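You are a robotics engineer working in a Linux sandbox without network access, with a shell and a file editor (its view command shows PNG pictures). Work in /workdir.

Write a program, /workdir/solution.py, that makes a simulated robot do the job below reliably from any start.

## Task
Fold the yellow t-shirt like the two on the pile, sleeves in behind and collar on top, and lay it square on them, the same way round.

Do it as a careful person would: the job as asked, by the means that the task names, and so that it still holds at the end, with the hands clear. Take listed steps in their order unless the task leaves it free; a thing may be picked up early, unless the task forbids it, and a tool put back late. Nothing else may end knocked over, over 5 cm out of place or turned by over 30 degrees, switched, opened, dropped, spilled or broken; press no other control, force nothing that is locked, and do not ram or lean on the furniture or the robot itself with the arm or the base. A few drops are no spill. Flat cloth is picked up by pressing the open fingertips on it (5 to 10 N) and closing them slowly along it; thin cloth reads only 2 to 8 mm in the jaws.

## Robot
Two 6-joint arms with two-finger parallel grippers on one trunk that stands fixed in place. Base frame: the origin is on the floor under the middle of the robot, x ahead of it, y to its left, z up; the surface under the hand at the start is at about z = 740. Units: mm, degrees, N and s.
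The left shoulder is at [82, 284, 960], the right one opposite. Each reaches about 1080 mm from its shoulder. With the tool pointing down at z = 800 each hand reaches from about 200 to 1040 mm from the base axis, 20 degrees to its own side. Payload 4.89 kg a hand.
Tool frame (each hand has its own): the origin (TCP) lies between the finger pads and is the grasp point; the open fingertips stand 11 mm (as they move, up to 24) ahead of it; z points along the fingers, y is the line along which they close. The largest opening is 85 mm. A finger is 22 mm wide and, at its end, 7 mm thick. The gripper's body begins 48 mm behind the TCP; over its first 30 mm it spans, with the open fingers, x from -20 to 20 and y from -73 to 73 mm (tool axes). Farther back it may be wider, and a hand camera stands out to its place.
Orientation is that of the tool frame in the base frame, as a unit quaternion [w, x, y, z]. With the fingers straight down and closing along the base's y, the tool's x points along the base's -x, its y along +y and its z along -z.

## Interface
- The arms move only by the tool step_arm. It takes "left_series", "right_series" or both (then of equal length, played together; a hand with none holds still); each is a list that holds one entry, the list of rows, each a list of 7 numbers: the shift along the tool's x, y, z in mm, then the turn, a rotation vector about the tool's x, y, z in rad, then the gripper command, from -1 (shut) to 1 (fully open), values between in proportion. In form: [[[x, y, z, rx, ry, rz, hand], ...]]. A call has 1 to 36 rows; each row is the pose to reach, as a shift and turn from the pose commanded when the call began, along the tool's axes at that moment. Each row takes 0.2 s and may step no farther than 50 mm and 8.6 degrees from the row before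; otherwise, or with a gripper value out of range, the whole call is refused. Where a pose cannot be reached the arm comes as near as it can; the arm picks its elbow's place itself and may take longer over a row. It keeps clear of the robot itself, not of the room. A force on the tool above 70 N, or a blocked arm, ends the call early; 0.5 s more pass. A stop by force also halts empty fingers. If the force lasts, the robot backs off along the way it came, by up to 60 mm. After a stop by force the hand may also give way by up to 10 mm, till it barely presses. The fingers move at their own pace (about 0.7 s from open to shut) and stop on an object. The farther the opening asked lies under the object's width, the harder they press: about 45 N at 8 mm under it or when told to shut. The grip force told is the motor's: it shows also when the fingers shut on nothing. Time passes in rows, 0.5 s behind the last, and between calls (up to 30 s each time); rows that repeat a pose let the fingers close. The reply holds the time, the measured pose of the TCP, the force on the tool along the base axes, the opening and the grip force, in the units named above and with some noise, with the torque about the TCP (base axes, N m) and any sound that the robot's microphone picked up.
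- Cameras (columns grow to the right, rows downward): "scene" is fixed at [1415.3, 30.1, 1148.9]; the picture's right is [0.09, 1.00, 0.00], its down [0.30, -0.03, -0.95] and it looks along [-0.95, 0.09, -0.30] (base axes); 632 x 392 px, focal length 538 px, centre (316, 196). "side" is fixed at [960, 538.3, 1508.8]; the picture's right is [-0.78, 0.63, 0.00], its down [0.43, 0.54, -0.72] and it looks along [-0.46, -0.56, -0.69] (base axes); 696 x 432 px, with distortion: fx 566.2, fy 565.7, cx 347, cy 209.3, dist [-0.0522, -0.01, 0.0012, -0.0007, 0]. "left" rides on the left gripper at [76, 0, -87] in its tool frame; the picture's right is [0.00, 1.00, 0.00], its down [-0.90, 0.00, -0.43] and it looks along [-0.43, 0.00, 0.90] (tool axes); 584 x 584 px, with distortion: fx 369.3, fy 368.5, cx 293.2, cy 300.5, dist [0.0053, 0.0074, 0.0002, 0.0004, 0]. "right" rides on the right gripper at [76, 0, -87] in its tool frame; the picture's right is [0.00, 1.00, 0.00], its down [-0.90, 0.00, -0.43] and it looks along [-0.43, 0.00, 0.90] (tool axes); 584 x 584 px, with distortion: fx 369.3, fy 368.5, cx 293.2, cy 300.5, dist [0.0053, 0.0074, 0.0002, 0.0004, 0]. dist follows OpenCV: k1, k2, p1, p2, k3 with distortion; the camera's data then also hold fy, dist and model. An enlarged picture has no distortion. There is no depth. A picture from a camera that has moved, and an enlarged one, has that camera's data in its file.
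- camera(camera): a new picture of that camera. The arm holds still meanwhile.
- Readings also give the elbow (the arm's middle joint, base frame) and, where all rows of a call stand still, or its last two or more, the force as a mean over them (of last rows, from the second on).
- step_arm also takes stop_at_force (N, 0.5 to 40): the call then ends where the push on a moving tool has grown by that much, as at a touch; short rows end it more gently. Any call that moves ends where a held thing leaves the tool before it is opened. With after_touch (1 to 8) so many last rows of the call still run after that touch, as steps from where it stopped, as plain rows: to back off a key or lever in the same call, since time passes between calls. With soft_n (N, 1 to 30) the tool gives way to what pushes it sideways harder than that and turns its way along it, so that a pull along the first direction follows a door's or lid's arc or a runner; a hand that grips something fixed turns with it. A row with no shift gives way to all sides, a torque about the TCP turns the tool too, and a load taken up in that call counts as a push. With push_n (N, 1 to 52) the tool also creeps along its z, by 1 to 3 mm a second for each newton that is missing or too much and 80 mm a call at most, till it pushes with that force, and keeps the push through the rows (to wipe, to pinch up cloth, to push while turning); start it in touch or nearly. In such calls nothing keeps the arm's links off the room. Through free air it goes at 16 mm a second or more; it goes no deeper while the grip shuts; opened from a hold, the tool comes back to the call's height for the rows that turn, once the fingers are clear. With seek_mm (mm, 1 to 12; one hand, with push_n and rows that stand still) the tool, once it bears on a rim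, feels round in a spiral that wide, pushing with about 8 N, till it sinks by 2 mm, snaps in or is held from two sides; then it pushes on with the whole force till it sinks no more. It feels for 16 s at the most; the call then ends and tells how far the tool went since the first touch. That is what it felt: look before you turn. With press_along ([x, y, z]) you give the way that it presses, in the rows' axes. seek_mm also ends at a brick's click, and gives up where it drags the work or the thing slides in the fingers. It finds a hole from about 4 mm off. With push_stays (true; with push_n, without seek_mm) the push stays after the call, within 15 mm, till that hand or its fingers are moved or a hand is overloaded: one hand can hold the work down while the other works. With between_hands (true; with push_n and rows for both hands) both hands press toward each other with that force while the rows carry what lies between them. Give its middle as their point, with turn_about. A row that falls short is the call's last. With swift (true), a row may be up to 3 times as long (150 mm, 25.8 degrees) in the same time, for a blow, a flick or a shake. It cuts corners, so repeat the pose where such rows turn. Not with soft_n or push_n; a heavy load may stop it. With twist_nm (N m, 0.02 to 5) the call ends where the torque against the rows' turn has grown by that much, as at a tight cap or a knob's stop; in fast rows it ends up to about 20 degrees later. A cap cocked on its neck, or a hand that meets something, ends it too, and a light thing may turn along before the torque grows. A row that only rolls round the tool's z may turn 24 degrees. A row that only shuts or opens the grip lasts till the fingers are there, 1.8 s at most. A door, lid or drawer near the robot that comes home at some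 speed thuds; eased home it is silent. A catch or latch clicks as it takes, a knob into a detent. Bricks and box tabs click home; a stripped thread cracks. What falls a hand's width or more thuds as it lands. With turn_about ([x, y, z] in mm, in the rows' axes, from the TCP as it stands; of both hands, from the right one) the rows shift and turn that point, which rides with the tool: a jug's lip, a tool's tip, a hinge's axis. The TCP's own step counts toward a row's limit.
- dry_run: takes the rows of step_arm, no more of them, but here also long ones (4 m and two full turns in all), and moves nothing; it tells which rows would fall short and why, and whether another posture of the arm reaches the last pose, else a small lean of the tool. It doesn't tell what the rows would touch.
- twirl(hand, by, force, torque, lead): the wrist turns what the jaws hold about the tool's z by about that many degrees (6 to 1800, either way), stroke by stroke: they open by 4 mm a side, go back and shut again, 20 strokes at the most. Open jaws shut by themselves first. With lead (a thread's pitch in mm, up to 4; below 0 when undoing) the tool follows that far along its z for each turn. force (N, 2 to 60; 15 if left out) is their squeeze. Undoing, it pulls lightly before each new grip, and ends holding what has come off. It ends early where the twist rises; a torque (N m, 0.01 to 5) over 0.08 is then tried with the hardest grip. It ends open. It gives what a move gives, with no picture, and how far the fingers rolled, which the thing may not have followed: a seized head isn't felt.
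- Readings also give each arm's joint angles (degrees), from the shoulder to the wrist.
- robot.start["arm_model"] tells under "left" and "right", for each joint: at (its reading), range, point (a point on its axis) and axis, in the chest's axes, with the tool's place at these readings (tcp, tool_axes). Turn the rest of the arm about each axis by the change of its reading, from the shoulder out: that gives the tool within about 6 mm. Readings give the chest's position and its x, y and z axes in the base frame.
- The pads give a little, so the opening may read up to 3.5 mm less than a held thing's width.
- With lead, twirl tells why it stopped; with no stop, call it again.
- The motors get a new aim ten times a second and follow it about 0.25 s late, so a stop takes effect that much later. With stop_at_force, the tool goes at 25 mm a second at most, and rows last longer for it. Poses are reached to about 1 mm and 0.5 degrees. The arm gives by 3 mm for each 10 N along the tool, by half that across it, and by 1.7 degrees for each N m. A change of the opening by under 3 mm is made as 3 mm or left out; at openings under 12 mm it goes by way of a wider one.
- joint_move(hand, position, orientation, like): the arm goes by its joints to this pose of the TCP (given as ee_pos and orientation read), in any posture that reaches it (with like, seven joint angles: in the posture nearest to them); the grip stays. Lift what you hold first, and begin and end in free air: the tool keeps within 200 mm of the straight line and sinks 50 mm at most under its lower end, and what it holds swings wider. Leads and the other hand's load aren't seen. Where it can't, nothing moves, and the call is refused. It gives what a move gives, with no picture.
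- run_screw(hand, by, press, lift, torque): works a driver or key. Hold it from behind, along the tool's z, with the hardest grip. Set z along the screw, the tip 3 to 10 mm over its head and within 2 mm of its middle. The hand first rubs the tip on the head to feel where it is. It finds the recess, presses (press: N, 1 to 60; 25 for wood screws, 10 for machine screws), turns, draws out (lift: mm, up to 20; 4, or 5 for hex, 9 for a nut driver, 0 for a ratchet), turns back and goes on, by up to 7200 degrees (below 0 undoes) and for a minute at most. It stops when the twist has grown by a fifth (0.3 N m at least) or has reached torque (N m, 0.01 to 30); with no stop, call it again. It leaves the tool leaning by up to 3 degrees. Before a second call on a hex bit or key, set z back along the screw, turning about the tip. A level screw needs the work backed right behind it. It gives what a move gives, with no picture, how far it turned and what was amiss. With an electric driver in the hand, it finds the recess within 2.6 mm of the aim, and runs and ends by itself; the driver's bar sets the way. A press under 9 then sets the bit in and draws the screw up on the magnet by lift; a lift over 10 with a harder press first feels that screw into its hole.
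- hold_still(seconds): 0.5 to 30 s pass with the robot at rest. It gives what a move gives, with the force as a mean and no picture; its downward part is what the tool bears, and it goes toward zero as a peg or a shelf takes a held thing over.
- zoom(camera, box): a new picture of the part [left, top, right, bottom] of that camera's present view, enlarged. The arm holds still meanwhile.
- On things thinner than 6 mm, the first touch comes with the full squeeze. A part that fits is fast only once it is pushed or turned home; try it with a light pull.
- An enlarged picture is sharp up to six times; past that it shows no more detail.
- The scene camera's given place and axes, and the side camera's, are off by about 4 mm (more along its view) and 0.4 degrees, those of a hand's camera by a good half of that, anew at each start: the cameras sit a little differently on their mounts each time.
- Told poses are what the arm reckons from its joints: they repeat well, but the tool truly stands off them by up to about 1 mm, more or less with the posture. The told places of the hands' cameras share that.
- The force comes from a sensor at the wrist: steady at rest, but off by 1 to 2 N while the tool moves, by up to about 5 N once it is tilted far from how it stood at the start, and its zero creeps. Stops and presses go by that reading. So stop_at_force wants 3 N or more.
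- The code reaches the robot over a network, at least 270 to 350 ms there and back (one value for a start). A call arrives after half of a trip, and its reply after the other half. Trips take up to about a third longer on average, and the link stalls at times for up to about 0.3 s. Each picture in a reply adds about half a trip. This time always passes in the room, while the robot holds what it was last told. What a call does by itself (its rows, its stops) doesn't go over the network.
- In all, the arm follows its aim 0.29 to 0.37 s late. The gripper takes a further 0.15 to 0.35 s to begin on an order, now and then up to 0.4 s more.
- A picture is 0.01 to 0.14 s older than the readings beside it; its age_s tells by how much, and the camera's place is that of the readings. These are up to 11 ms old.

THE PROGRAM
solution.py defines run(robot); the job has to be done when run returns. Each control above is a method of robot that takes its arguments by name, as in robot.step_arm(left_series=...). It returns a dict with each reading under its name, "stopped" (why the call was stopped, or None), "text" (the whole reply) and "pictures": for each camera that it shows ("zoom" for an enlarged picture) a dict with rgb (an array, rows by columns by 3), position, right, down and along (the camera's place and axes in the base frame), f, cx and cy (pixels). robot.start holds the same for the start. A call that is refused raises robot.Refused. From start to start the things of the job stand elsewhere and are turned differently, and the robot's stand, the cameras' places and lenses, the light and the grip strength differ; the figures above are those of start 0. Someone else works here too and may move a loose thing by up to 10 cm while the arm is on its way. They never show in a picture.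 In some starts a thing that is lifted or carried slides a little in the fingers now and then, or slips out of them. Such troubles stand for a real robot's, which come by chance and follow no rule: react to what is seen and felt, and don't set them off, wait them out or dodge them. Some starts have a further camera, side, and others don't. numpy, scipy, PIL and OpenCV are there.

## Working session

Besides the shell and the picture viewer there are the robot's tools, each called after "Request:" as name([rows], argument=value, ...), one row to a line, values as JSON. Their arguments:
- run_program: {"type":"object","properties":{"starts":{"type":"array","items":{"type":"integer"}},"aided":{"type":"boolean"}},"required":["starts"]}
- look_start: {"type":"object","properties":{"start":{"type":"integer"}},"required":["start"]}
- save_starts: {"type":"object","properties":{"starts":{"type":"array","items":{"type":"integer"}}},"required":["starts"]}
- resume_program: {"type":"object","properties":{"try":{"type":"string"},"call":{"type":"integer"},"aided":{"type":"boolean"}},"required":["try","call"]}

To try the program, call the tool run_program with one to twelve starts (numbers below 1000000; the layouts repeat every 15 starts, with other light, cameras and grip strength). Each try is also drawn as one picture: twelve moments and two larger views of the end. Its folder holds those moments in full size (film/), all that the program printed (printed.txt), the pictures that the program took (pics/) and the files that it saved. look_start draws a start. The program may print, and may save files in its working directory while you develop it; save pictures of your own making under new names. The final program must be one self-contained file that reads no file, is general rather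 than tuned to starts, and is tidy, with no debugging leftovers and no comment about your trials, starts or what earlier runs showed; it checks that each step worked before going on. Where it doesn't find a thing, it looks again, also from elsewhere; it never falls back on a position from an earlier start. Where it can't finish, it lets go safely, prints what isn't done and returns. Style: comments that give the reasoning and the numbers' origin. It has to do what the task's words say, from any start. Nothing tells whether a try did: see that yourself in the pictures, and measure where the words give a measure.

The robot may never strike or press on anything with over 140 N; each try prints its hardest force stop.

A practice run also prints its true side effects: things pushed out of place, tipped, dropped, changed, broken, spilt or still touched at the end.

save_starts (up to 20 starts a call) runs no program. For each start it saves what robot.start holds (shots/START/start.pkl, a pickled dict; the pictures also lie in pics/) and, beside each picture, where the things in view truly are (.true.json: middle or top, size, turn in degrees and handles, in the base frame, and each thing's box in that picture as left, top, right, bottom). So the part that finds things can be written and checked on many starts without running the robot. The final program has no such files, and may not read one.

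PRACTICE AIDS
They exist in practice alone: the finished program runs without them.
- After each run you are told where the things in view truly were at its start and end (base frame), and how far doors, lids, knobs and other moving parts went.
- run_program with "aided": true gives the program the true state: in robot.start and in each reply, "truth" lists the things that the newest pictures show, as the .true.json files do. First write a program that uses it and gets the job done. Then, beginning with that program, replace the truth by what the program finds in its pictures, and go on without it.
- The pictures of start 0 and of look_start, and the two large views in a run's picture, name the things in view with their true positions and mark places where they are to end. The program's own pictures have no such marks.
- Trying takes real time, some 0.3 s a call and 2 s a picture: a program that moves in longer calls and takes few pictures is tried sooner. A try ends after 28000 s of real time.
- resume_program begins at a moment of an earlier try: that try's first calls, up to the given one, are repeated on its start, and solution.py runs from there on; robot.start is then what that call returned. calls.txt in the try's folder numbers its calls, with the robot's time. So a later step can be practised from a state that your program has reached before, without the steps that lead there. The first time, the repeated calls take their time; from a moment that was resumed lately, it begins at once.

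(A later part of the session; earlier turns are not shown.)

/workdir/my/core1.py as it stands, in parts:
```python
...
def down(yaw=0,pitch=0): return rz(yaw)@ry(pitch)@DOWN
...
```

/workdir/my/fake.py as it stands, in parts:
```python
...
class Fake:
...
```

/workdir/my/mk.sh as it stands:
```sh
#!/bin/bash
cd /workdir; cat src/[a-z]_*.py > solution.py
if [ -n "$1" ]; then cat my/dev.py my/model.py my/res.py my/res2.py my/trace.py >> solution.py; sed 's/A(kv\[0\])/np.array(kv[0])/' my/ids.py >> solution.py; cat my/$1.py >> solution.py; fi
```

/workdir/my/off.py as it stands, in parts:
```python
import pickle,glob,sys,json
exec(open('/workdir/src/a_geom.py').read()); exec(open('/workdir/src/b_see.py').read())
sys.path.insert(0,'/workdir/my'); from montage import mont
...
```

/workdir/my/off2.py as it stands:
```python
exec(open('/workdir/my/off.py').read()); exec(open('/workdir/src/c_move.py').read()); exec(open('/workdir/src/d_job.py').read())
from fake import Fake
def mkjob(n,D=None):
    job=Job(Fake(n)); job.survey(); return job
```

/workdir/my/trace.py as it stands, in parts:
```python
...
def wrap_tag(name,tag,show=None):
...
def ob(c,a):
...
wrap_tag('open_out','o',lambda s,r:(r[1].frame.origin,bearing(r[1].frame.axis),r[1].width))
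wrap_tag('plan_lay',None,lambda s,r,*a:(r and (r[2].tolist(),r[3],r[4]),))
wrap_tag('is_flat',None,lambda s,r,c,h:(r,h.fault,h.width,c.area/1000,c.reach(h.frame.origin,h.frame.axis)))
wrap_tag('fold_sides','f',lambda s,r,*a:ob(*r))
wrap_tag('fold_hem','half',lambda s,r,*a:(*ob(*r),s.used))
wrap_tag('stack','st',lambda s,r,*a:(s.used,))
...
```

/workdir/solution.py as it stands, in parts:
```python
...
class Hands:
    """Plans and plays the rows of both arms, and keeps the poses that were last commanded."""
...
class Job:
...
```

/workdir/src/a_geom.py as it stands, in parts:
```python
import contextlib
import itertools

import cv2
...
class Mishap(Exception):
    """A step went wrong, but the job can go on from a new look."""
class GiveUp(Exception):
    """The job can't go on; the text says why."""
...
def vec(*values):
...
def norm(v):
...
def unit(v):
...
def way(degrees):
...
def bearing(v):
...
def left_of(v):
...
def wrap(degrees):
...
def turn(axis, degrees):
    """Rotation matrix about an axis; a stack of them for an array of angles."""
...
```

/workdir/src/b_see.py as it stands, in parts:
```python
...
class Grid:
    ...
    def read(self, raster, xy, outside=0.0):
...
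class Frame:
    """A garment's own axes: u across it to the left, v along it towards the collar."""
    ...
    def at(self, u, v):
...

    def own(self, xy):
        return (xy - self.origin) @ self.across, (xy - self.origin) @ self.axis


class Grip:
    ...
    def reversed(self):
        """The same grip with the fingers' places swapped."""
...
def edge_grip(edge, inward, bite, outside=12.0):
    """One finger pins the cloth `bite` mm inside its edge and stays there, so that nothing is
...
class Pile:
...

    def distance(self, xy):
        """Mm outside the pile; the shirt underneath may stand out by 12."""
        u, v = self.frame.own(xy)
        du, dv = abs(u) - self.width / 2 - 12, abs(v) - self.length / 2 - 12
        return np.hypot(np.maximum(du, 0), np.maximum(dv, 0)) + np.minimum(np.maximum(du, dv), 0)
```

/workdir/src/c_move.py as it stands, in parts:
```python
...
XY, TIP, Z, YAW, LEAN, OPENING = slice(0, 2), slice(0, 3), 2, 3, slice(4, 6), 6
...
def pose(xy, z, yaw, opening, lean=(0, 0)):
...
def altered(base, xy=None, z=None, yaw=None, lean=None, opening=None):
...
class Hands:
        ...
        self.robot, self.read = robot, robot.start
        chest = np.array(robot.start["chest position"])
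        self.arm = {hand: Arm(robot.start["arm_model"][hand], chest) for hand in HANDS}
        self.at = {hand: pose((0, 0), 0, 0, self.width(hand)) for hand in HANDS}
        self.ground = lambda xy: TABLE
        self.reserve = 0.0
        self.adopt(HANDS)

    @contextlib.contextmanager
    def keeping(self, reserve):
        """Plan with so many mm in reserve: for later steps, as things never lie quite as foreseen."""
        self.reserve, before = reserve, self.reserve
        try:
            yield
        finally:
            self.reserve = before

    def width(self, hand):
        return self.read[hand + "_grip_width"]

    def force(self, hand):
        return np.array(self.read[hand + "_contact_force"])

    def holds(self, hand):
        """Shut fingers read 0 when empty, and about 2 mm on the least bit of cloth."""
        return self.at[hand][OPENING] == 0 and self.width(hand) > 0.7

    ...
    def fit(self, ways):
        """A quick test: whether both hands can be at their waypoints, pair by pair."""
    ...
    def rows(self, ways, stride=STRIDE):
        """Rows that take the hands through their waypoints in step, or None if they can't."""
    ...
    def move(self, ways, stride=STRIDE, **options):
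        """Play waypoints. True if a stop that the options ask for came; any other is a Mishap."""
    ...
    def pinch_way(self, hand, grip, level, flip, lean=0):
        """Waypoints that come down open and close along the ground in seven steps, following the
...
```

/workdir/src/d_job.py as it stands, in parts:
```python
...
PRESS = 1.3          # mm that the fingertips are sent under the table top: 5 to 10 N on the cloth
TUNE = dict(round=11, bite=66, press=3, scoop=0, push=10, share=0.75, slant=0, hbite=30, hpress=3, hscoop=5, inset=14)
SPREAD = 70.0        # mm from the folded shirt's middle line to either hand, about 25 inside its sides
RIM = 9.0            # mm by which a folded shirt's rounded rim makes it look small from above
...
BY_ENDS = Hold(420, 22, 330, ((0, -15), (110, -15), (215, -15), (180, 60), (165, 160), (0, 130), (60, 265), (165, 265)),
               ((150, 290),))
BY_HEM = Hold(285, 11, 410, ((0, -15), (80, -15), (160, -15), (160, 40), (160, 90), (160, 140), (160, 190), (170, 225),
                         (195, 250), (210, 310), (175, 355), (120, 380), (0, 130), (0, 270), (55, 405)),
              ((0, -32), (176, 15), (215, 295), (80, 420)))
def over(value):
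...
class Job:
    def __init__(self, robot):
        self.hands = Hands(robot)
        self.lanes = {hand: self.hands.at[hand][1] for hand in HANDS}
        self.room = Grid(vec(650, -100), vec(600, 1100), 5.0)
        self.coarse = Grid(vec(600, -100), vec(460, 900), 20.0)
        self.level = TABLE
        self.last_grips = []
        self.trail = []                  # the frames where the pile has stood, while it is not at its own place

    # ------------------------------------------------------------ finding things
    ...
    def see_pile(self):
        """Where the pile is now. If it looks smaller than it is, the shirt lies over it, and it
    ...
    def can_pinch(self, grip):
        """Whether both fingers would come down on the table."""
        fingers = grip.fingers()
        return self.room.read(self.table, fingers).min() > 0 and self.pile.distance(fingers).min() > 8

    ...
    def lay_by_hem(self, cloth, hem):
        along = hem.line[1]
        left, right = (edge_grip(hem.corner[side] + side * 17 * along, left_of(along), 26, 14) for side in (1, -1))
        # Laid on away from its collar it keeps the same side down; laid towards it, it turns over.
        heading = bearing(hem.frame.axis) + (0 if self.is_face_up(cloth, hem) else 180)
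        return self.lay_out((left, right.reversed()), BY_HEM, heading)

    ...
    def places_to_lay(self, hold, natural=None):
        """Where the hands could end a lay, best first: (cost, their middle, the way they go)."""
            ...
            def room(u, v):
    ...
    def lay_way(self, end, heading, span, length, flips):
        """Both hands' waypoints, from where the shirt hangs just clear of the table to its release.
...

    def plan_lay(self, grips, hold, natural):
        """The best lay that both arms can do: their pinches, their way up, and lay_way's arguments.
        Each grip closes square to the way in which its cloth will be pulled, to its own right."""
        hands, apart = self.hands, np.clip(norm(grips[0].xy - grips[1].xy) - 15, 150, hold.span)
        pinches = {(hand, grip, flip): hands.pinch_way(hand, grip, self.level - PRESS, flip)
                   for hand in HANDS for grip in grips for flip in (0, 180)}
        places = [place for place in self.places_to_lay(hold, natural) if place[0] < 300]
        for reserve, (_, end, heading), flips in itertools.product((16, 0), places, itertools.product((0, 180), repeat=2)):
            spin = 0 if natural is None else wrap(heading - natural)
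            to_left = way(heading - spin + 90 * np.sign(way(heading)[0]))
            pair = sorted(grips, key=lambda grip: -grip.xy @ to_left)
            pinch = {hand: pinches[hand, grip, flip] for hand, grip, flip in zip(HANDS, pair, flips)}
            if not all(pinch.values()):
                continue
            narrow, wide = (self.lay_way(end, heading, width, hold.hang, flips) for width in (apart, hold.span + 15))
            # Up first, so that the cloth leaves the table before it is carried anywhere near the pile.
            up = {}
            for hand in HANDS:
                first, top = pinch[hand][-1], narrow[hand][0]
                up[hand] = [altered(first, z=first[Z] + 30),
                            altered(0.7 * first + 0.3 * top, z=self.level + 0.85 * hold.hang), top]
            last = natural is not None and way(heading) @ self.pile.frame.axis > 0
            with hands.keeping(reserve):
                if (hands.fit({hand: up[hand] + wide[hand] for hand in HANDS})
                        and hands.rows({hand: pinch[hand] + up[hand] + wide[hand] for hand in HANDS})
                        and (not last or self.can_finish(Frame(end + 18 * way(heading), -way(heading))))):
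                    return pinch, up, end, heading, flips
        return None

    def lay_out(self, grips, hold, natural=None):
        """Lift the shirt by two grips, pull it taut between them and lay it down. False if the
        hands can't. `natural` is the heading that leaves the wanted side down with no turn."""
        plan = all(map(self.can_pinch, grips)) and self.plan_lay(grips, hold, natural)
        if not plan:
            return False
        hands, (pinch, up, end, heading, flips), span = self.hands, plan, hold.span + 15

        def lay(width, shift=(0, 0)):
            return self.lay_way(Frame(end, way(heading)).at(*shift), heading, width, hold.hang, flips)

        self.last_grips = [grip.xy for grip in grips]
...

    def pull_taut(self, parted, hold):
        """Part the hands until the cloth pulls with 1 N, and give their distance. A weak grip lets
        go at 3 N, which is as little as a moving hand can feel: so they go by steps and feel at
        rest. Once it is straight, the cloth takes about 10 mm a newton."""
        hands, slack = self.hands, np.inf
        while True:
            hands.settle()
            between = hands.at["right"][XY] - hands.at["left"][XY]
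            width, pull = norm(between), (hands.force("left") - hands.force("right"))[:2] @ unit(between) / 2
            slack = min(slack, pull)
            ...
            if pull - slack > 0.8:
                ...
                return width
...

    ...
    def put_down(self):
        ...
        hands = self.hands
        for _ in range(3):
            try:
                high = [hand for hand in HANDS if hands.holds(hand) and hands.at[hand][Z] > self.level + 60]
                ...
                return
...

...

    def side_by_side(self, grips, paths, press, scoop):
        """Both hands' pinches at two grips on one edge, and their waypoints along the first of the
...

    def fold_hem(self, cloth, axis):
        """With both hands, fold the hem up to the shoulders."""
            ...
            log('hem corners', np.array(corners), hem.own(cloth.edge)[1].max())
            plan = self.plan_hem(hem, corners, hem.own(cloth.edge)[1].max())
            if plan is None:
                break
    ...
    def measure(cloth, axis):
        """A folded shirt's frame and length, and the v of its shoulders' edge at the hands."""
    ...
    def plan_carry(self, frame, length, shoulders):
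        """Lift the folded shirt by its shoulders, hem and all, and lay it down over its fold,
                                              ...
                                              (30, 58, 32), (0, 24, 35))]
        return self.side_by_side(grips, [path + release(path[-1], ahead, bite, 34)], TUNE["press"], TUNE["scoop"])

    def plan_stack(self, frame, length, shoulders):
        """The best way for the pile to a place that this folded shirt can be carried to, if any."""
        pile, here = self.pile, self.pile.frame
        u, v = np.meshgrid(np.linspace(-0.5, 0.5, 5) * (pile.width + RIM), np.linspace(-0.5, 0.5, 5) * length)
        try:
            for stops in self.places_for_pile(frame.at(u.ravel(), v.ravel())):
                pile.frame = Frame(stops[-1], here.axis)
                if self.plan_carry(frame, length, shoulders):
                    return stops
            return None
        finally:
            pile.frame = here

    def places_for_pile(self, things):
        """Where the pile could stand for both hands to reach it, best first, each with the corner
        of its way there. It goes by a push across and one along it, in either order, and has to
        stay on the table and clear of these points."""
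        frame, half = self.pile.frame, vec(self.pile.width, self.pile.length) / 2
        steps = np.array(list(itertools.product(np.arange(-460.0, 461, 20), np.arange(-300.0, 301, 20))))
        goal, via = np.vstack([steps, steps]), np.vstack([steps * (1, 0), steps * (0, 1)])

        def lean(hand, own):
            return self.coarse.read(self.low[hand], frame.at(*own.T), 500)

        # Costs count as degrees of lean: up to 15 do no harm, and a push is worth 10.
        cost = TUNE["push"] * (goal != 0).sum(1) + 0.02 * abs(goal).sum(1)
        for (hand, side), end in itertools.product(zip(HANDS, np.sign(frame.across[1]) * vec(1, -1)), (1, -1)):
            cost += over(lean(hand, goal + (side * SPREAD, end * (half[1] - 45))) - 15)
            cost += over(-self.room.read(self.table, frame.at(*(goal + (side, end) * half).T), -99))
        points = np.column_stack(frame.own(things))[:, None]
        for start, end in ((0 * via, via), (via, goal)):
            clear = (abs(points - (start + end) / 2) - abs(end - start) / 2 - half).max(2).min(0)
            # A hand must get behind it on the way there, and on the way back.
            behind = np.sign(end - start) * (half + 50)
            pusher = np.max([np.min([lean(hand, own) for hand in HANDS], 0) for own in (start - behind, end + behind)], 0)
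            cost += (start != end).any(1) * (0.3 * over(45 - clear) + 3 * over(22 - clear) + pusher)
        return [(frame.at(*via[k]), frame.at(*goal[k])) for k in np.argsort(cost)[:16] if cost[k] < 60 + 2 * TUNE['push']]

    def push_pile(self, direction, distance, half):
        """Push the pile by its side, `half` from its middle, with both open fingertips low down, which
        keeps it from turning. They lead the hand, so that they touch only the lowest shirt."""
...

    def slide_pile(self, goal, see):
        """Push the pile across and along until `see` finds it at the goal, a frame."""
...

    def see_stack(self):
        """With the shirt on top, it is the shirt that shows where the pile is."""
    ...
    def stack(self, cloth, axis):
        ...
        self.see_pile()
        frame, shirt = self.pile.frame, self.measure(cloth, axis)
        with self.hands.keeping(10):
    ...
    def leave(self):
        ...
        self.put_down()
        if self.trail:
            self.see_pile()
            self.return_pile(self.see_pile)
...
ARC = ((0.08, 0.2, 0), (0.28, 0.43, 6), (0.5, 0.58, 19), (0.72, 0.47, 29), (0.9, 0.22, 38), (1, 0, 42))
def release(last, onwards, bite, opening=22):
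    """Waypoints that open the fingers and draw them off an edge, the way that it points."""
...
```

```bash
cd /workdir && my/mk.sh e14 && timeout 500 python my/fake.py 3,0 2>&1 | grep -v "^pull\|^snap" | cut -c1-220 | head -60; cat my/d11.py | head -40
```

```text
Beginning again: the hands can't carry the shirt to the pile
== start 3 sim 239 cpu 27.7
start 3 {'round': 11, 'bite': 70, 'press': 3, 'scoop': 0, 'push': 10, 'share': 0.75, 'slant': 20, 'hbite': 30, 'hpress': 3, 'hscoop': 0, 'inset': 14}
survey [880.2, -485.0] 21.1 189.6 229.0 782.0 740.0
plan_lay ([330.0, -400.0], 180, (0, 0))
is_flat False 0.6 316.3 98.2 289.0
plan_lay ([750.0, -200.0], 40, (0, 0))
is_flat True 0.3 311.7 134.1 397.0
open_out [768.7, -184.6] -140.2 311.7
fold_sides [610.3, -316.8] -140.1 188.0 414.3
hem corners [[77.0, -1.0], [-78.0, 0.0]] 415.1
fold_hem [570.0, -350.2] -140.1 179.0 222.6 (0.2, 7, 0)
see_pile [880.3, -485.1] 21.0
MISHAP the hands can't carry the shirt to the pile
plan_lay None
plan_lay ([330.0, -400.0], 180, (0, 0))
MISHAP a pose is out of reach
Traceback (most recent call last):
  File "/workdir/solution.py", line 965, in open_out
    self.lay_by_ends(cloth)
    ~~~~~~~~~~~~~~~~^^^^^^^
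  File "/workdir/solution.py", line 1012, in lay_by_ends
    if self.lay_out(pair, BY_ENDS):
       ~~~~~~~~~~~~^^^^^^^^^^^^^^^
  File "/workdir/solution.py", line 1133, in lay_out
    hands.move(next((ways for ways in lays if hands.rows(ways, 42)), lays[-1]), stride=42)
    ~~~~~~~~~~^^^^^^^^^^^^^^^^^^^^^^^^^^^^^^^^^^^^^^^^^^^^^^^^^^^^^^^^^^^^^^^^^^^^^^^^^^^^
  File "/workdir/solution.py", line 1681, in mv
    return _mv(s,ways,stride,**k)
  File "/workdir/solution.py", line 644, in move
    raise Mishap("a pose is out of reach")
sol.Mishap: a pose is out of reach

During handling of the above exception, another exception occurred:

Traceback (most recent call last):
  File "/workdir/solution.py", line 1685, in run
    try: _run(Spy(robot,400))
         ~~~~^^^^^^^^^^^^^^^^
  File "/workdir/solution.py", line 1535, in run
    job.work()
    ~~~~~~~~^^
  File "/workdir/solution.py", line 1500, in work
    self.stack(*self.fold_hem(*self.fold_sides(*self.open_out())))
                                                ~~~~~~~~~~~~~^^
  File "/workdir/solution.py", line 1620, in g
    r=f(s,*a,**k)
  File "/workdir/solution.py", line 967, in open_out
    self.put_down()
    ~~~~~~~~~~~~~^^
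  File "/workdir/solution.py", line 1175, in put_down
    self.draw_out(high[-1])
    ~~~~~~~~~~~~~^^^^^^^^^^
  File "/workdir/solution.py", line 1193, in draw_out
    hands.let_go(hand)
    ~~~~~~~~~~~~^^^^^^
  File "/workdir/solution.py", line 796, in let_go
    self.move({hand: [altered(free, opening=self.at[hand][OPENING]), free,
    ~~~~~~~~~^^^^^^^^^^^^^^^^^^^^^^^^^^^^^^^^^^^^^^^^^^^^^^^^^^^^^^^^^^^^^
"""plan the hem lay for each layout from a nominal first lay; plot"""
exec(open('/workdir/my/off2.py').read()); import time
ims=[]
for n in map(int,sys.argv[1].split(',')):
    job=mkjob(n); H=job.hands; t=time.time()
    _,e,h=job.places_to_lay(BY_ENDS)[0]; F=Frame(e-290*way(h),way(h))
    H.look(lift(F.at(0,150),740),620,hands=job.by_reach(F.at(0,150)))
    l,r=(edge_grip(F.at(s*140,0),F.axis,26,14) for s in(1,-1))
    p=job.plan_lay((l,r.reversed()),BY_HEM,bearing(F.axis)+180)
    g=Grid(vec(650,-300),vec(480,600),3.); im=np.zeros(g.shape+(3,),np.uint8)+60; im[job.room.read(job.table,g.xy)>0]=(140,170,130)
    def poly(F,pts,c): cv2.polylines(im,[np.array([px(g,F.at(u,v)) for u,v in pts])],True,c,1)
    R=[(-95,-114),(95,-114),(95,114),(-95,114)]; poly(job.pile.frame,R,(0,0,255)); msg=f'{n} '
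    if p:
        G=Frame(p[2]+15*way(p[3]),-way(p[3])); poly(G,[(155,0),(158,240),(210,310),(170,370),(55,418),(-55,418),(-170,370),(-210,310),(-158,240),(-155,0)],(0,255,255))
        q=job.plan_hem(G,(0,0),425); cost=[c for c,e,h in job.places_to_lay(BY_HEM,bearing(F.axis)+180) if h==p[3] and norm(e-p[2])<1][0]; msg+=f'{p[2].tolist()} {p[3]} c={cost:.0f} '
        if q:
            K=Frame(q[2],G.axis); poly(K,R,(0,140,255)); u,v=np.meshgrid(np.linspace(-95,95,5),np.linspace(-114,114,5)); pl=job.places_for_pile(K.at(u.ravel(),v.ravel())); msg+=f'{job.used} '
            if pl: poly(Frame(pl[0][1],job.pile.frame.axis),R,(255,0,0)); msg+=str(np.round(job.pile.frame.own(np.array(pl[0]))).tolist())+' lean %.0f'%job.coarse.read(job.low['left'],Frame(pl[0][1],job.pile.frame.axis).at(70,65),500)
    print(msg,'%.1fs'%(time.time()-t)); text(im,msg[:26]); ims.append(im)
ims+=[ims[0]*0]*(-len(ims)%4); cv2.imwrite('/workdir/my/v.png',np.vstack([np.hstack(ims[i:i+4]) for i in range(0,len(ims),4)]))
```

```bash
cd /workdir && cp -r src src_v13 && python - <<'E'
import re
p='src/d_job.py'; s=open(p).read()
def rep(a,b,n=1):
    global s
    assert s.count(a)>=1,a
    s=s.replace(a,b) if n==0 else s.replace(a,b,n)
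def between(a,b,new):
    global s
    i=s.index(a); j=s.index(b,i); s=s[:i]+new+s[j:]
rep("        self.trail = []                  # the frames where the pile has stood, while it is not at its own place\n","        self.home = None                 # the pile's own place, while it stands elsewhere\n")
# ---- lay planning
between("    def plan_lay(self","    def pull_taut(",'''    def plan_lay(self, grips, hold, natural):
        """The best lay that both arms can do: their pinches, their way up, and lay_way's arguments.
        Each grip closes square to the way in which its cloth will be pulled, to its own right."""
        hands, apart = self.hands, np.clip(norm(grips[0].xy - grips[1].xy) - 15, 150, hold.span)
        pinches = {(hand, grip, flip): hands.pinch_way(hand, grip, self.level - PRESS, flip)
                   for hand in HANDS for grip in grips for flip in (0, 180)}
        dead_ends = 0
        for cost, end, heading in self.places_to_lay(hold, natural):
            if cost > 300 or dead_ends > 20:
                break
            spin = 0 if natural is None else wrap(heading - natural)
            to_left = way(heading - spin + 90 * np.sign(way(heading)[0]))
            pair = sorted(grips, key=lambda grip: -grip.xy @ to_left)
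            for flips in itertools.product((0, 180), repeat=2):
                pinch = {hand: pinches[hand, grip, flip] for hand, grip, flip in zip(HANDS, pair, flips)}
                if not all(pinch.values()):
                    continue
                narrow, wide = (self.lay_way(end, heading, width, hold.hang, flips) for width in (apart, hold.span + 15))
                # Up first, so that the cloth leaves the table before it is carried anywhere near the pile.
                up = {}
                for hand in HANDS:
                    first, top = pinch[hand][-1], narrow[hand][0]
                    up[hand] = [altered(first, z=first[Z] + 30),
                                altered(0.7 * first + 0.3 * top, z=self.level + 0.85 * hold.hang), top]
                if (hands.fit({hand: up[hand] + wide[hand] for hand in HANDS})
                        and hands.rows({hand: pinch[hand] + up[hand] + wide[hand] for hand in HANDS})):
                    if not self.is_last(natural, heading) or self.can_finish(Frame(end + 18 * way(heading), -way(heading))):
                        return pinch, up, end, heading, flips
                    dead_ends += 1
                    break
        return None

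    def is_last(self, natural, heading):
        """Whether a lay with this heading is meant to leave the shirt ready for folding."""
        return natural is not None and way(heading) @ self.pile.frame.axis > 0

    def make_room(self, cloth, plan):
        """Slide the pile aside, if that lets `plan` succeed."""
        self.see_pile()
        steps = np.array([(u, 0.0) for u in (-130, 130, -260, 260, -390, 390)])
        costs = self.pushes(0 * steps, steps, cloth.edge[::8])[0] + self.pushes(steps, self.way_home())[0]
        for step in steps[costs < 90]:
            with self.pile.imagined(step):
                helps = plan()
            if helps:
                self.slide_pile([step], self.see_pile)
                return

    def lay_out(self, cloth, grips, hold, natural=None):
        """Lift the shirt by two grips, pull it taut between them and lay it down. False if the
        hands can't. `natural` is the heading that leaves the wanted side down with no turn."""
        def planned(reserve):
            with self.hands.keeping(reserve):
                return all(map(self.can_pinch, grips)) and self.plan_lay(grips, hold, natural)

        plan = planned(20)
        if not plan and self.is_last(natural, natural):
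            self.make_room(cloth, lambda: planned(20))
        plan = plan or planned(20) or planned(10) or planned(0)
        if not plan:
            return False
        hands, (pinch, up, end, heading, flips), span = self.hands, plan, hold.span + 15

        def lay(width, shift=(0, 0)):
            return self.lay_way(Frame(end, way(heading)).at(*shift), heading, width, hold.hang, flips)

        self.last_grips = [grip.xy for grip in grips]
        hands.pinch(pinch)
        self.shirt_at = end - way(heading) * hold.cloth[-1][1] / 2
        hands.move(up)
        taut = self.pull_taut(lambda width: {hand: way_[:1] for hand, way_ in lay(width).items()}, hold)
        # If the hands are not as far apart as planned, the arms may need the lay to end elsewhere.
        shifts = sorted(itertools.product((0, (span - taut) / 2, (taut - span) / 2, 25, -25), (0, -25)), key=norm)
        lays = [lay(taut, shift) for shift in shifts] + [lay(min(taut, span))]
        hands.move(next((ways for ways in lays if hands.rows(ways, 42)), lays[-1]), stride=42)
        self.last_grips = [hands.at[hand][XY] for hand in HANDS]
        return True

''')
rep("return self.lay_out((left, right.reversed()), BY_HEM, heading)","return self.lay_out(cloth, (left, right.reversed()), BY_HEM, heading)")
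rep("if self.lay_out(pair, BY_ENDS):","if self.lay_out(cloth, pair, BY_ENDS):")
# ---- two-hand planning
between("    def side_by_side(","    def fold_hem(",'''    def side_by_side(self, grips, path, press, scoop):
        """Both hands' pinches at two grips on one edge, and their waypoints along a path; None if
        they can't follow it. The path's poses are for the point midway between the hands, with the
        angle by which the pair has turned as their yaw."""
        hands, grips = self.hands, sorted(grips, key=lambda grip: -grip.xy[1])
        half = dict(zip(HANDS, np.outer((0.5, -0.5), grips[1].end - grips[0].end)))

        # The cameras go on the outside. The wrists lean apart as far as they need to, and the
        # fingers trail less than the path asks where the robot's own shoulders are in the way.
        @functools.cache
        def pinches(splay):
            pinch = {hand: self.can_pinch(grip) and hands.pinch_way(
                hand, grip, self.level - press, 180 * (left_of(half[hand]) @ grip.across < 0),
                splay * unit(half[hand]) - scoop * grip.across) for hand, grip in zip(HANDS, grips)}
            return all(pinch.values()) and hands.fit(pinch) and pinch

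        for trail, splay in itertools.product((1, 0.6, 0.2), (0, 7, 14, 21, 28)):
            pinch, onward = pinches(splay), {hand: [] for hand in HANDS}
            if not pinch:
                continue
            for hand, middle in itertools.product(HANDS, path):
                # A pinch gathers the cloth a little; 2 mm more a side keep it straight.
                inward = way(bearing(half[hand]) + middle[YAW])
                onward[hand].append(altered(middle, middle[XY] - (norm(half[hand]) + 2) * inward,
                                            yaw=middle[YAW] + pinch[hand][-1][YAW], lean=trail * middle[LEAN] + splay * inward))
            if hands.fit(onward) and hands.rows({hand: pinch[hand] + onward[hand] for hand in HANDS}, 32):
                self.used = trail, splay
                return pinch, onward
        return None

    def plan_hem(self, frame, corners, length):
        """The hands' pinches and waypoints that fold the hem up so that the shirt can then be carried
        to the pile, and its middle. The frame lies on the hem; `corners` are the (u, v) to grip."""
        ahead, bite, folded = frame.axis, TUNE["hbite"], self.pile.length + RIM
        # Where a side's flap stands out beyond the hem, the bite is deeper by as much.
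        grips = [edge_grip(frame.at(u, v), ahead, bite - min(v, 0), 13) for u, v in corners]
        start = (grips[0].end + grips[1].end) / 2
        # The round of the fold takes up 13 mm of either half.
        travel = (2 * (length - folded - TUNE["round"] - frame.own(start)[1])) * ahead
        # If the shoulders lie too near the robot or the table's edge, the hands first draw the shirt away.
        for drawn in range(0, 201, 40):
            if self.room.read(self.table, frame.at(vec(-80, 80), length + 10 - drawn)).min() < self.hands.reserve:
                continue
            path = [pose(start - drawn * ahead, self.level + 12, 0, 0)]
            path += [pose(path[0][XY] + share * travel, self.level + share * 36 + rise * norm(travel), 0, 0, -lean * ahead)
                     for share, rise, lean in ARC]
            middle = frame.at(0, length - folded / 2 - drawn)
            plan = self.side_by_side(grips, path + release(path[-1], ahead, bite), TUNE["hpress"], TUNE["hscoop"])
            self.hused = plan and (self.used, drawn)
            if plan and self.plan_stack(Frame(middle, ahead), folded, folded / 2 - 18) is not None:
                return *plan, middle
        return None

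    def can_finish(self, frame):
        """Whether a shirt that lies flat with its hem at this frame can be folded and stacked."""
        return frame.axis @ self.pile.frame.axis < 0 and self.plan_hem(frame, ((80, 0), (-80, 0)), BY_HEM.hang + 20) is not None

''')
rep('''            plan = self.plan_hem(hem, corners, hem.own(cloth.edge)[1].max())
            if plan is None:''','''            plan = self.with_reserve(self.plan_hem, hem, corners, hem.own(cloth.edge)[1].max())
            if plan is None:''')
rep('''    def fold_hem(self''','''    def with_reserve(self, planner, *arguments):
        """A plan with as much room for errors as can be had; None if there is none at all."""
        for reserve in (12, 0, -4):
            with self.hands.keeping(reserve):
                plan = planner(*arguments)
            if plan is not None:
                return plan
        return None

    def fold_hem(self''')
rep("for reserve in (12, 0, -4):","for reserve in (12, 0):")
rep('''self.side_by_side(grips, [path + release(path[-1], ahead, bite, 34)], TUNE''','''self.side_by_side(grips, path + release(path[-1], ahead, bite, 34), TUNE''')
between("    def plan_stack(","    def push_pile(",'''    def plan_stack(self, frame, length, shoulders):
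        """The pile's best way, as stops (u, v), to where both hands can lay this folded shirt on it."""
        pile, half = self.pile, vec(self.pile.width, self.pile.length) / 2
        u, v = np.meshgrid(np.linspace(-0.5, 0.5, 5) * (pile.width + RIM), np.linspace(-0.5, 0.5, 5) * length)
        goals = np.array(list(itertools.product(np.arange(-600.0, 601, 20), np.arange(-400.0, 401, 20))))
        cost, corners = self.pushes(0 * goals, goals, frame.at(u.ravel(), v.ravel()))
        cost += self.pushes(goals, self.way_home())[0]
        # Up to 15 degrees of lean do no harm.
        for (hand, side), end in itertools.product(zip(HANDS, np.sign(pile.frame.across[1]) * vec(1, -1)), (1, -1)):
            place = pile.frame.at(*(goals + (side * SPREAD, end * (half[1] - 45))).T)
            cost += over(self.coarse.read(self.low[hand], place, 500) - 15)
        for _ in range(6):
            k = cost.argmin()
            if cost[k] > 130 + 4 * TUNE["push"]:
                break
            with pile.imagined(goals[k]):
                if self.plan_carry(frame, length, shoulders):
                    return corners[k], goals[k]
            cost[norm(goals - goals[k]) < 35] = np.inf
        return None

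    def way_home(self):
        return vec(0, 0) if self.home is None else vec(*self.pile.frame.own(self.home))

    def pushes(self, starts, goals, things=()):
        """What it costs to push the pile from each start to its goal, given as (u, v) from where it is
        now, and where that way turns. It goes across and along, in the better order, and has to stay
        on the table and clear of these points. Costs count as degrees of lean."""
        frame, half = self.pile.frame, vec(self.pile.width, self.pile.length) / 2
        corners = np.array([np.where(first, goals, starts) for first in ((1, 0), (0, 1))])
        cost = np.zeros(corners.shape[:2])
        for start, end in ((starts, corners), (corners, goals)):
            behind = start - np.sign(end - start) * (half + 50)
            leg = TUNE["push"] + 0.01 * norm(end - start)
            leg += np.min([self.coarse.read(self.low[hand], frame.at(*behind.T).swapaxes(0, 1), 500) for hand in HANDS], 0)
            for corner in itertools.product((1, -1), repeat=2):
                leg += over(-self.room.read(self.table, frame.at(*(end + corner * half).T).swapaxes(0, 1), -99))
            if len(things):
                points = np.column_stack(frame.own(things))[:, None, None]
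                clear = np.minimum((abs(points - (start + end) / 2) - abs(end - start) / 2 - half).max(-1),
                                   norm(points - behind) - 30).min(0) - self.hands.reserve
                leg += 0.3 * over(45 - clear) + 8 * over(22 - clear)
            cost += leg * (norm(end - start) > 18)
        return cost.min(0), corners[cost.argmin(0), np.arange(cost.shape[1])]

''')
between("    def slide_pile(","    def see_stack(",'''    def slide_pile(self, stops, see):
        """Push the pile to each of these (u, v) in turn, until `see` finds it there."""
        pile = self.pile
        for goal in [pile.frame.at(*stop) for stop in stops]:
            for tries in itertools.count():
                off = vec(*pile.frame.own(goal))
                k = abs(off).argmax()
                if abs(off[k]) < 18:
                    break
                if tries == 6:
                    raise GiveUp("the pile does not slide where it should")
                if self.home is None:
                    self.home = pile.frame.origin
                self.push_pile(np.sign(off[k]) * (pile.frame.across, pile.frame.axis)[k], abs(off[k]), (pile.width, pile.length)[k] / 2)
                see()

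    def return_pile(self, see, things=()):
        if self.home is not None:
            goal = self.way_home()
            self.slide_pile((self.pushes(np.zeros((1, 2)), goal, things)[1][0], goal), see)
            self.home = None

''')
between("        frame, shirt = self.pile.frame, self.measure(cloth, axis)","        for _ in range(3):\n            plan = self.plan_carry",'''        stops = self.with_reserve(self.plan_stack, *self.measure(cloth, axis))
        if stops is None:
            raise Mishap("the hands can't carry the shirt to the pile")
        self.slide_pile(stops, self.see_pile)
''')
rep("        if self.trail:\n","        if self.home is not None:\n")
open(p,'w').write(s)
p='src/a_geom.py'; s=open(p).read(); rep("import itertools\n","import functools\nimport itertools\n"); open(p,'w').write(s)
p='src/b_see.py'; s=open(p).read()
rep('''    def distance(self, xy):
        """Mm outside the pile''','''    @contextlib.contextmanager
    def imagined(self, shift):
        """Plan as if it stood at this (u, v)."""
        here, self.frame = self.frame, Frame(self.frame.at(*shift), self.frame.axis)
        try:
            yield
        finally:
            self.frame = here

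    def distance(self, xy):
        """Mm outside the pile''')
open(p,'w').write(s)
p='my/trace.py'; s=open(p).read()
rep("(*ob(*r),s.used))","(*ob(*r),s.hused))")
rep("wrap_tag('plan_lay',None,lambda s,r,*a:(r and","wrap_tag('plan_lay',None,lambda s,r,*a:(s.hands.reserve,s.pile.frame.origin,r and")
open(p,'w').write(s)
E
my/mk.sh e14 && timeout 560 python my/fake.py 3,0,4,12 2>&1 | grep -v "^pull\|^snap\|^start\|^is_flat\|^hem c\|^see_" | cut -c1-180 | head -70
```

```text
== start 3 sim 82 cpu 3.4
survey [880.2, -485.0] 21.1 189.6 229.0 782.0 740.0
plan_lay 20 [880.2, -485.0] ([330.0, -400.0], 180, (0, 0))
Traceback (most recent call last):
  File "/workdir/solution.py", line 1743, in run
    try: _run(Spy(robot,400))
         ~~~~^^^^^^^^^^^^^^^^
  File "/workdir/solution.py", line 1593, in run
    job.work()
    ~~~~~~~~^^
  File "/workdir/solution.py", line 1558, in work
    self.stack(*self.fold_hem(*self.fold_sides(*self.open_out())))
                                                ~~~~~~~~~~~~~^^
  File "/workdir/solution.py", line 1678, in g
    r=f(s,*a,**k)
  File "/workdir/solution.py", line 974, in open_out
    elif not (hem and self.lay_by_hem(cloth, hem)):
                      ~~~~~~~~~~~~~~~^^^^^^^^^^^^
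  File "/workdir/solution.py", line 1003, in lay_by_hem
    return self.lay_out(cloth, (left, right.reversed()), BY_HEM, heading)
           ~~~~~~~~~~~~^^^^^^^^^^^^^^^^^^^^^^^^^^^^^^^^^^^^^^^^^^^^^^^^^^
  File "/workdir/solution.py", line 1150, in lay_out
    plan = planned(20)
  File "/workdir/solution.py", line 1148, in planned
    return all(map(self.can_pinch, grips)) and self.plan_lay(grips, hold, natural)
                                               ~~~~~~~~~~~~~^^^^^^^^^^^^^^^^^^^^^^
  File "/workdir/solution.py", line 1678, in g
    r=f(s,*a,**k)
  File "/workdir/solution.py", line 1121, in plan_lay
    if not self.is_last(natural, heading) or self.can_finish(Frame(end + 18 * way(heading), -way(heading))):
                                             ~~~~~~~~~~~~~~~^^^^^^^^^^^^^^^^^^^^^^^^^^^^^^^^^^^^^^^^^^^^^^^
  File "/workdir/solution.py", line 1353, in can_finish
    return frame.axis @ self.pile.frame.axis < 0 and self.plan_hem(frame, ((80, 0), (-80, 0)), BY_HEM.hang + 20) is not None
                                                     ~~~~~~~~~~~~~^^^^^^^^^^^^^^^^^^^^^^^^^^^^^^^^^^^^^^^^^^^^^^
  File "/workdir/solution.py", line 1347, in plan_hem
    if plan and self.plan_stack(Frame(middle, ahead), folded, folded / 2 - 18) is not None:
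                ~~~~~~~~~~~~~~~^^^^^^^^^^^^^^^^^^^^^^^^^^^^^^^^^^^^^^^^^^^^^^^
  File "/workdir/solution.py", line 1422, in plan_stack
    cost, corners = self.pushes(0 * goals, goals, frame.at(u.ravel(), v.ravel()))
                    ~~~~~~~~~~~^^^^^^^^^^^^^^^^^^^^^^^^^^^^^^^^^^^^^^^^^^^^^^^^^^
  File "/workdir/solution.py", line 1453, in pushes
    leg += over(-self.room.read(self.table, frame.at(*(end + corner * half).T).swapaxes(0, 1), -99))
                 ~~~~~~~~~~~~~~^^^^^^^^^^^^^^^^^^^^^^^^^^^^^^^^^^^^^^^^^^^^^^^^^^^^^^^^^^^^^^^^^^^^
  File "/workdir/solution.py", line 223, in read
    cells = (self.corner - np.asarray(xy)) / self.cell
             ~~~~~~~~~~~~^~~~~~~~~~~~~~~~
ValueError: operands could not be broadcast together with shapes (2,) (2,2501) 

== start 0 sim 80 cpu 6.1
survey [839.3, -185.9] -3.2 189.4 229.7 782.0 740.0
plan_lay 20 [839.3, -185.9] ([340.0, -210.0], 190, (0, 0))
Traceback (most recent call last):
  File "/workdir/solution.py", line 1743, in run
    try: _run(Spy(robot,400))
         ~~~~^^^^^^^^^^^^^^^^
  File "/workdir/solution.py", line 1593, in run
    job.work()
    ~~~~~~~~^^
  File "/workdir/solution.py", line 1558, in work
    self.stack(*self.fold_hem(*self.fold_sides(*self.open_out())))
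                                                ~~~~~~~~~~~~~^^
  File "/workdir/solution.py", line 1678, in g
    r=f(s,*a,**k)
  File "/workdir/solution.py", line 974, in open_out
    elif not (hem and self.lay_by_hem(cloth, hem)):
                      ~~~~~~~~~~~~~~~^^^^^^^^^^^^
  File "/workdir/solution.py", line 1003, in lay_by_hem
    return self.lay_out(cloth, (left, right.reversed()), BY_HEM, heading)
           ~~~~~~~~~~~~^^^^^^^^^^^^^^^^^^^^^^^^^^^^^^^^^^^^^^^^^^^^^^^^^^
  File "/workdir/solution.py", line 1150, in lay_out
```

```bash
cd /workdir && python - <<'E'
p='src/d_job.py'; s=open(p).read()
def rep(a,b,n=1):
    global s
    assert s.count(a)>=1,a
    s=s.replace(a,b) if n==0 else s.replace(a,b,n)
rep("frame.at(*behind.T).swapaxes(0, 1)","frame.place(behind)")
rep("frame.at(*(end + corner * half).T).swapaxes(0, 1)","frame.place(end + corner * half)")
rep("pile.frame.at(*(goals + (side * SPREAD, end * (half[1] - 45))).T)","pile.frame.place(goals + (side * SPREAD, end * (half[1] - 45)))")
rep('''        corners = np.array([np.where(first''','''        starts, goals = np.broadcast_arrays(starts, goals)
        corners = np.array([np.where(first''')
rep("self.pushes(0 * goals, goals,","self.pushes((0, 0), goals,")
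rep("self.pushes(0 * steps, steps,","self.pushes((0, 0), steps,")
rep("self.pushes(np.zeros((1, 2)), goal, things)","self.pushes((0, 0), [goal], things)")
rep("            leg = TUNE[\"push\"] + 0.01 * norm(end - start)\n","            leg = TUNE[\"push\"] + 0.01 * norm(end - start)\n")
rep("        if not plan and self.is_last(natural, natural):","        if not plan and natural is not None:")
rep('''                    if not self.is_last(natural, heading) or self.can_finish''','''                    last = natural is not None and way(heading) @ self.pile.frame.axis > 0
                    if not last or self.can_finish''')
i=s.index("    def is_last("); j=s.index("    def make_room"); s=s[:i]+s[j:]
open(p,'w').write(s)
p='src/b_see.py'; s=open(p).read()
rep('''    def own(self, xy):''','''    def place(self, uv):
        return self.origin + uv @ np.array([self.across, self.axis])

    def own(self, xy):''')
open(p,'w').write(s)
E
my/mk.sh e14 && timeout 560 python my/fake.py 3,0,4,12 2>&1 | grep -v "^pull\|^snap\|^start\|^is_flat\|^hem c\|^see_\|^   " | cut -c1-160 | head -70
```

```text
The yellow t-shirt lies folded on the pile.
== start 3 sim 288 cpu 8.8
survey [880.2, -485.0] 21.1 189.6 229.0 782.0 740.0
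plan_lay 20 [880.2, -485.0] ([330.0, -400.0], 180, (0, 0))
plan_lay 20 [880.2, -485.0] ([740.0, -190.0], 45, (0, 0))
open_out [757.9, -172.4] -135.0 311.4
fold_sides [611.1, -318.6] -135.0 187.5 414.6
fold_hem [573.9, -356.2] -135.0 181.0 222.8 ((0.2, 7), 0)
push_pile [0.9, 0.4] 60.0
push_pile [-0.4, 0.9] 300.0
stack (1, 7)
fault its front is not on top [-90.7, 98.0, -124.2, 104.6] 19.9 183.0 227.2 
push_pile [-0.9, -0.4] 59.4
push_pile [0.3, -0.9] 294.3
== start 0 sim 369 cpu 50.1
survey [839.3, -185.9] -3.2 189.4 229.7 782.0 740.0
plan_lay 20 [839.3, -185.9] ([340.0, -210.0], 190, (0, 0))
plan_lay 20 [839.3, -185.9] ([710.0, -380.0], 10, (0, 0))
plan_lay 20 [839.2, -186.0] ([340.0, -210.0], 190, (0, 180))
drag
plan_lay 20 [839.2, -186.0] None
plan_lay 20 [839.2, -186.0] None
plan_lay 10 [839.2, -186.0] ([340.0, -210.0], 190, (0, 0))
drag
plan_lay 20 [839.2, -186.0] None
plan_lay 20 [839.2, -186.0] None
plan_lay 10 [839.2, -186.0] None
plan_lay 0 [839.2, -186.0] None
plan_lay 20 [839.2, -186.0] None
plan_lay 20 [839.2, -186.0] None
plan_lay 10 [839.2, -186.0] None
plan_lay 0 [839.2, -186.0] None
plan_lay 20 [839.2, -186.0] ([340.0, -210.0], 190, (0, 0))
plan_lay 20 [839.2, -186.0] ([340.0, -210.0], 190, (0, 0))
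Traceback (most recent call last):
  File "/workdir/solution.py", line 1744, in run
  File "/workdir/solution.py", line 1594, in run
  File "/workdir/solution.py", line 1559, in work
  File "/workdir/solution.py", line 1679, in g
  File "/workdir/solution.py", line 978, in open_out
  File "/workdir/solution.py", line 1027, in lay_by_ends
  File "/workdir/solution.py", line 1679, in g
  File "/workdir/solution.py", line 1197, in drag
  File "/workdir/solution.py", line 1229, in draw_out
  File "/workdir/solution.py", line 809, in let_go
  File "/workdir/solution.py", line 1740, in mv
  File "/workdir/solution.py", line 671, in move
  File "/workdir/solution.py", line 1618, in step_arm
  File "/workdir/my/fake.py", line 43, in step_arm
IndexError: list index out of range

The yellow t-shirt lies folded on the pile.
== start 4 sim 290 cpu 9.8
survey [828.1, -521.0] 2.0 189.5 229.4 782.0 740.0
plan_lay 20 [828.1, -521.0] ([330.0, -410.0], 180, (0, 180))
plan_lay 20 [828.1, -521.0] ([730.0, -220.0], 40, (0, 0))
open_out [748.8, -203.7] -139.9 311.6
fold_sides [591.1, -336.7] -140.0 188.0 415.0
fold_hem [551.2, -370.2] -140.2 180.0 222.4 ((0.2, 7), 0)
push_pile [1.0, 0.0] 40.0
push_pile [-0.0, 1.0] 319.9
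stack (1, 7)
fault its front is not on top [-99.0, 89.9, -124.1, 106.9] 4.1 183.0 227.3 
push_pile [0.0, -1.0] 320.3
push_pile [-1.0, -0.1] 30.8
The yellow t-shirt lies folded on the pile.
== start 12 sim 296 cpu 9.6
survey [808.1, -429.1] -24.0 189.0 229.5 782.0 740.0
plan_lay 20 [808.1, -429.1] ([320.0, -350.0], 180, (0, 0))
plan_lay 20 [808.1, -429.1] ([670.0, -120.0], 45, (0, 0))
```

```bash
cd /workdir && cat > my/d16.py <<'E'
import sys,os; sys.path.insert(0,'/workdir/my'); from fake import *
os.makedirs('/tmp/fk',exist_ok=True); os.chdir('/tmp/fk'); os.system('rm -f /tmp/fk/*')
G={'__name__':'sol'}; exec(compile(open('/workdir/solution.py').read(),'/workdir/solution.py','exec'),G); globals().update({k:v for k,v in G.items() if k!='__name__'})
class Stop(BaseException): pass
cf=Job.can_finish; st={}
def c(s,f):
    r=cf(s,f); print('can_finish',s.hands.reserve,f.origin.round(),round(bearing(f.axis),1),r,s.hused if hasattr(s,'hused') else None)
    if s.hands.reserve==0 and not r: st.update(job=s,f=f); raise Stop()
    return r
Job.can_finish=c
try: G['run'](Fake(int(sys.argv[1])))
except Stop: pass
job,f=st['job'],st['f']; H=job.hands
print({h:H.at[h].round() for h in HANDS})
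fit,rows=Hands.fit,Hands.rows
def f2(s,w): r=fit(s,w); print('F' if r else 'f',end=''); return r
def r2(s,w,*a): r=rows(s,w,*a); print('R' if r else 'r',end=''); return r
Hands.fit,Hands.rows=f2,r2
ps=Job.plan_stack
def p2(s,*a): print('\n stack',a[0].origin.round(),end=' '); r=ps(s,*a); print(r); return r
Job.plan_stack=p2
cf(job,f)
E
python my/d16.py 0 2>&1 | cut -c1-250 | tail -30
```

```text
can_finish 20 [ 736. -332.] -155.0 False None
can_finish 20 [ 737. -375.] -165.0 False None
can_finish 20 [ 737. -344.] -160.0 False None
can_finish 20 [ 747. -374.] -160.0 False None
can_finish 20 [ 727. -335.] -165.0 False None
can_finish 20 [ 727. -314.] -160.0 False None
can_finish 20 [ 776. -362.] -155.0 False None
can_finish 20 [ 728. -377.] -170.0 True ((0.2, 28), 40)
can_finish 0.0 [ 731. -373.] -169.4 False None
{'left': array([ 420.,  220., 1120.,    0.,   -0.,   -0.,   28.]), 'right': array([ 556., -415., 1233.,   -0.,  -15.,   -0.,   85.])}
```

```bash
cd /workdir && python - <<'E'
p='src/d_job.py'; s=open(p).read()
def rep(a,b,n=1):
    global s
    assert s.count(a)>=1,a
    s=s.replace(a,b) if n==0 else s.replace(a,b,n)
rep("        return self.room.read(self.table, fingers).min() > 0 and self.pile.distance(fingers).min() > 8","        return min(self.room.read(self.table, fingers).min(), self.pile.distance(fingers).min() - 8) > self.hands.reserve")
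rep("                return all(map(self.can_pinch, grips)) and self.plan_lay(grips, hold, natural)\n\n","                return self.plan_lay(grips, hold, natural)\n\n        if not all(map(self.can_pinch, grips)):\n            return False\n")
rep('''        pinches = {(hand, grip, flip): hands.pinch_way(hand, grip, self.level - PRESS, flip)
                   for hand in HANDS for grip in grips for flip in (0, 180)}
''','''        with hands.keeping(0):
            pinches = {(hand, grip, flip): hands.pinch_way(hand, grip, self.level - PRESS, flip)
                       for hand in HANDS for grip in grips for flip in (0, 180)}
''')
rep("itertools.product((1, 0.6, 0.2), (0, 7, 14, 21, 28)):","itertools.product((1, 0.6, 0.2), np.arange(0, 29 - 0.7 * hands.reserve, 7)):")
rep('''        plan = planned(20)
        if not plan and natural is not None:
            self.make_room(cloth, lambda: planned(20))
        plan = plan or planned(20) or planned(10) or planned(0)
''','''        plan = planned(20)
        if not plan and natural is not None and self.make_room(cloth, lambda: planned(20)):
            plan = planned(20)
        plan = plan or planned(10) or planned(0)
''')
rep('''                self.slide_pile([step], self.see_pile)
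                return
''','''                self.slide_pile([step], self.see_pile)
                return True
        return False
''')
open(p,'w').write(s)
E
my/mk.sh e14 && cat > my/ff.sh <<'E'
#!/bin/bash
cd /workdir; timeout 570 python my/fake.py $1 2>&1 | grep -v "^pull\|^snap\|^start\|^is_flat\|^hem c\|^see_\|^  \|^survey\|^The y\|^fold_s\|^fault\|^open_out" | cut -c1-110 | head -${2:-70}
E
chmod +x my/ff.sh; my/ff.sh 0,3,4,12,8,9,2
```

```text
== start 0 sim 236 cpu 9.0
plan_lay 20 [839.3, -185.9] ([340.0, -210.0], 190, (0, 0))
plan_lay 20 [839.3, -185.9] ([680.0, 100.0], 50, (0, 0))
fold_hem [524.9, -75.8] -131.2 179.0 223.1 ((1, np.float64(7.0)), 0)
stack (1, np.float64(7.0))
== start 3 sim 288 cpu 8.2
plan_lay 20 [880.2, -485.0] ([330.0, -400.0], 180, (0, 0))
plan_lay 20 [880.2, -485.0] ([740.0, -190.0], 45, (0, 0))
fold_hem [573.9, -356.2] -135.0 181.0 222.8 ((0.2, np.float64(7.0)), 0)
push_pile [0.9, 0.4] 60.0
push_pile [-0.4, 0.9] 300.0
stack (1, np.float64(7.0))
push_pile [-0.9, -0.4] 59.4
push_pile [0.3, -0.9] 294.3
== start 4 sim 288 cpu 9.0
plan_lay 20 [828.1, -521.0] ([320.0, -440.0], 170, (0, 0))
plan_lay 20 [828.1, -521.0] ([730.0, -220.0], 40, (0, 0))
fold_hem [551.2, -370.2] -140.2 180.0 222.4 ((0.2, np.float64(7.0)), 0)
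push_pile [1.0, 0.0] 40.0
push_pile [-0.0, 1.0] 319.9
stack (1, np.float64(7.0))
push_pile [0.0, -1.0] 320.3
push_pile [-1.0, -0.1] 30.8
== start 12 sim 296 cpu 8.7
plan_lay 20 [808.1, -429.1] ([320.0, -350.0], 180, (0, 0))
plan_lay 20 [808.1, -429.1] ([670.0, -120.0], 45, (0, 0))
fold_hem [503.9, -285.9] -135.1 179.0 222.4 ((0.2, np.float64(7.0)), 0)
push_pile [0.4, 0.9] 240.0
push_pile [-0.9, 0.4] 159.9
stack (1, np.float64(7.0))
push_pile [-0.4, -0.9] 242.0
push_pile [0.9, -0.3] 151.8
== start 8 sim 294 cpu 8.1
plan_lay 20 [807.1, -482.1] ([320.0, -380.0], 180, (0, 0))
plan_lay 20 [807.1, -482.1] ([710.0, -180.0], 40, (0, 0))
fold_hem [537.1, -325.5] -140.0 180.0 223.1 ((0.2, np.float64(7.0)), 0)
push_pile [0.3, 1.0] 300.0
push_pile [-1.0, 0.3] 80.1
stack (1, np.float64(7.0))
push_pile [-0.3, -1.0] 300.1
push_pile [1.0, -0.2] 73.1
== start 9 sim 269 cpu 11.1
plan_lay 20 [840.2, -520.1] ([350.0, -420.0], 170, (0, 0))
plan_lay 20 [840.2, -520.1] ([730.0, -250.0], 35, (0, 0))
fold_hem [543.5, -381.1] -145.4 180.5 223.7 ((0.2, np.float64(7.0)), 0)
push_pile [-0.0, 1.0] 320.0
stack (1, np.float64(7.0))
push_pile [-0.0, -1.0] 320.0
== start 2 sim 235 cpu 7.3
plan_lay 20 [740.0, -361.0] ([290.0, -300.0], 170, (0, 0))
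plan_lay 20 [740.0, -361.0] ([630.0, -80.0], 40, (0, 0))
fold_hem [449.2, -232.2] -140.3 180.0 223.9 ((0.2, np.float64(7.0)), 0)
stack (1, np.float64(7.0))
```

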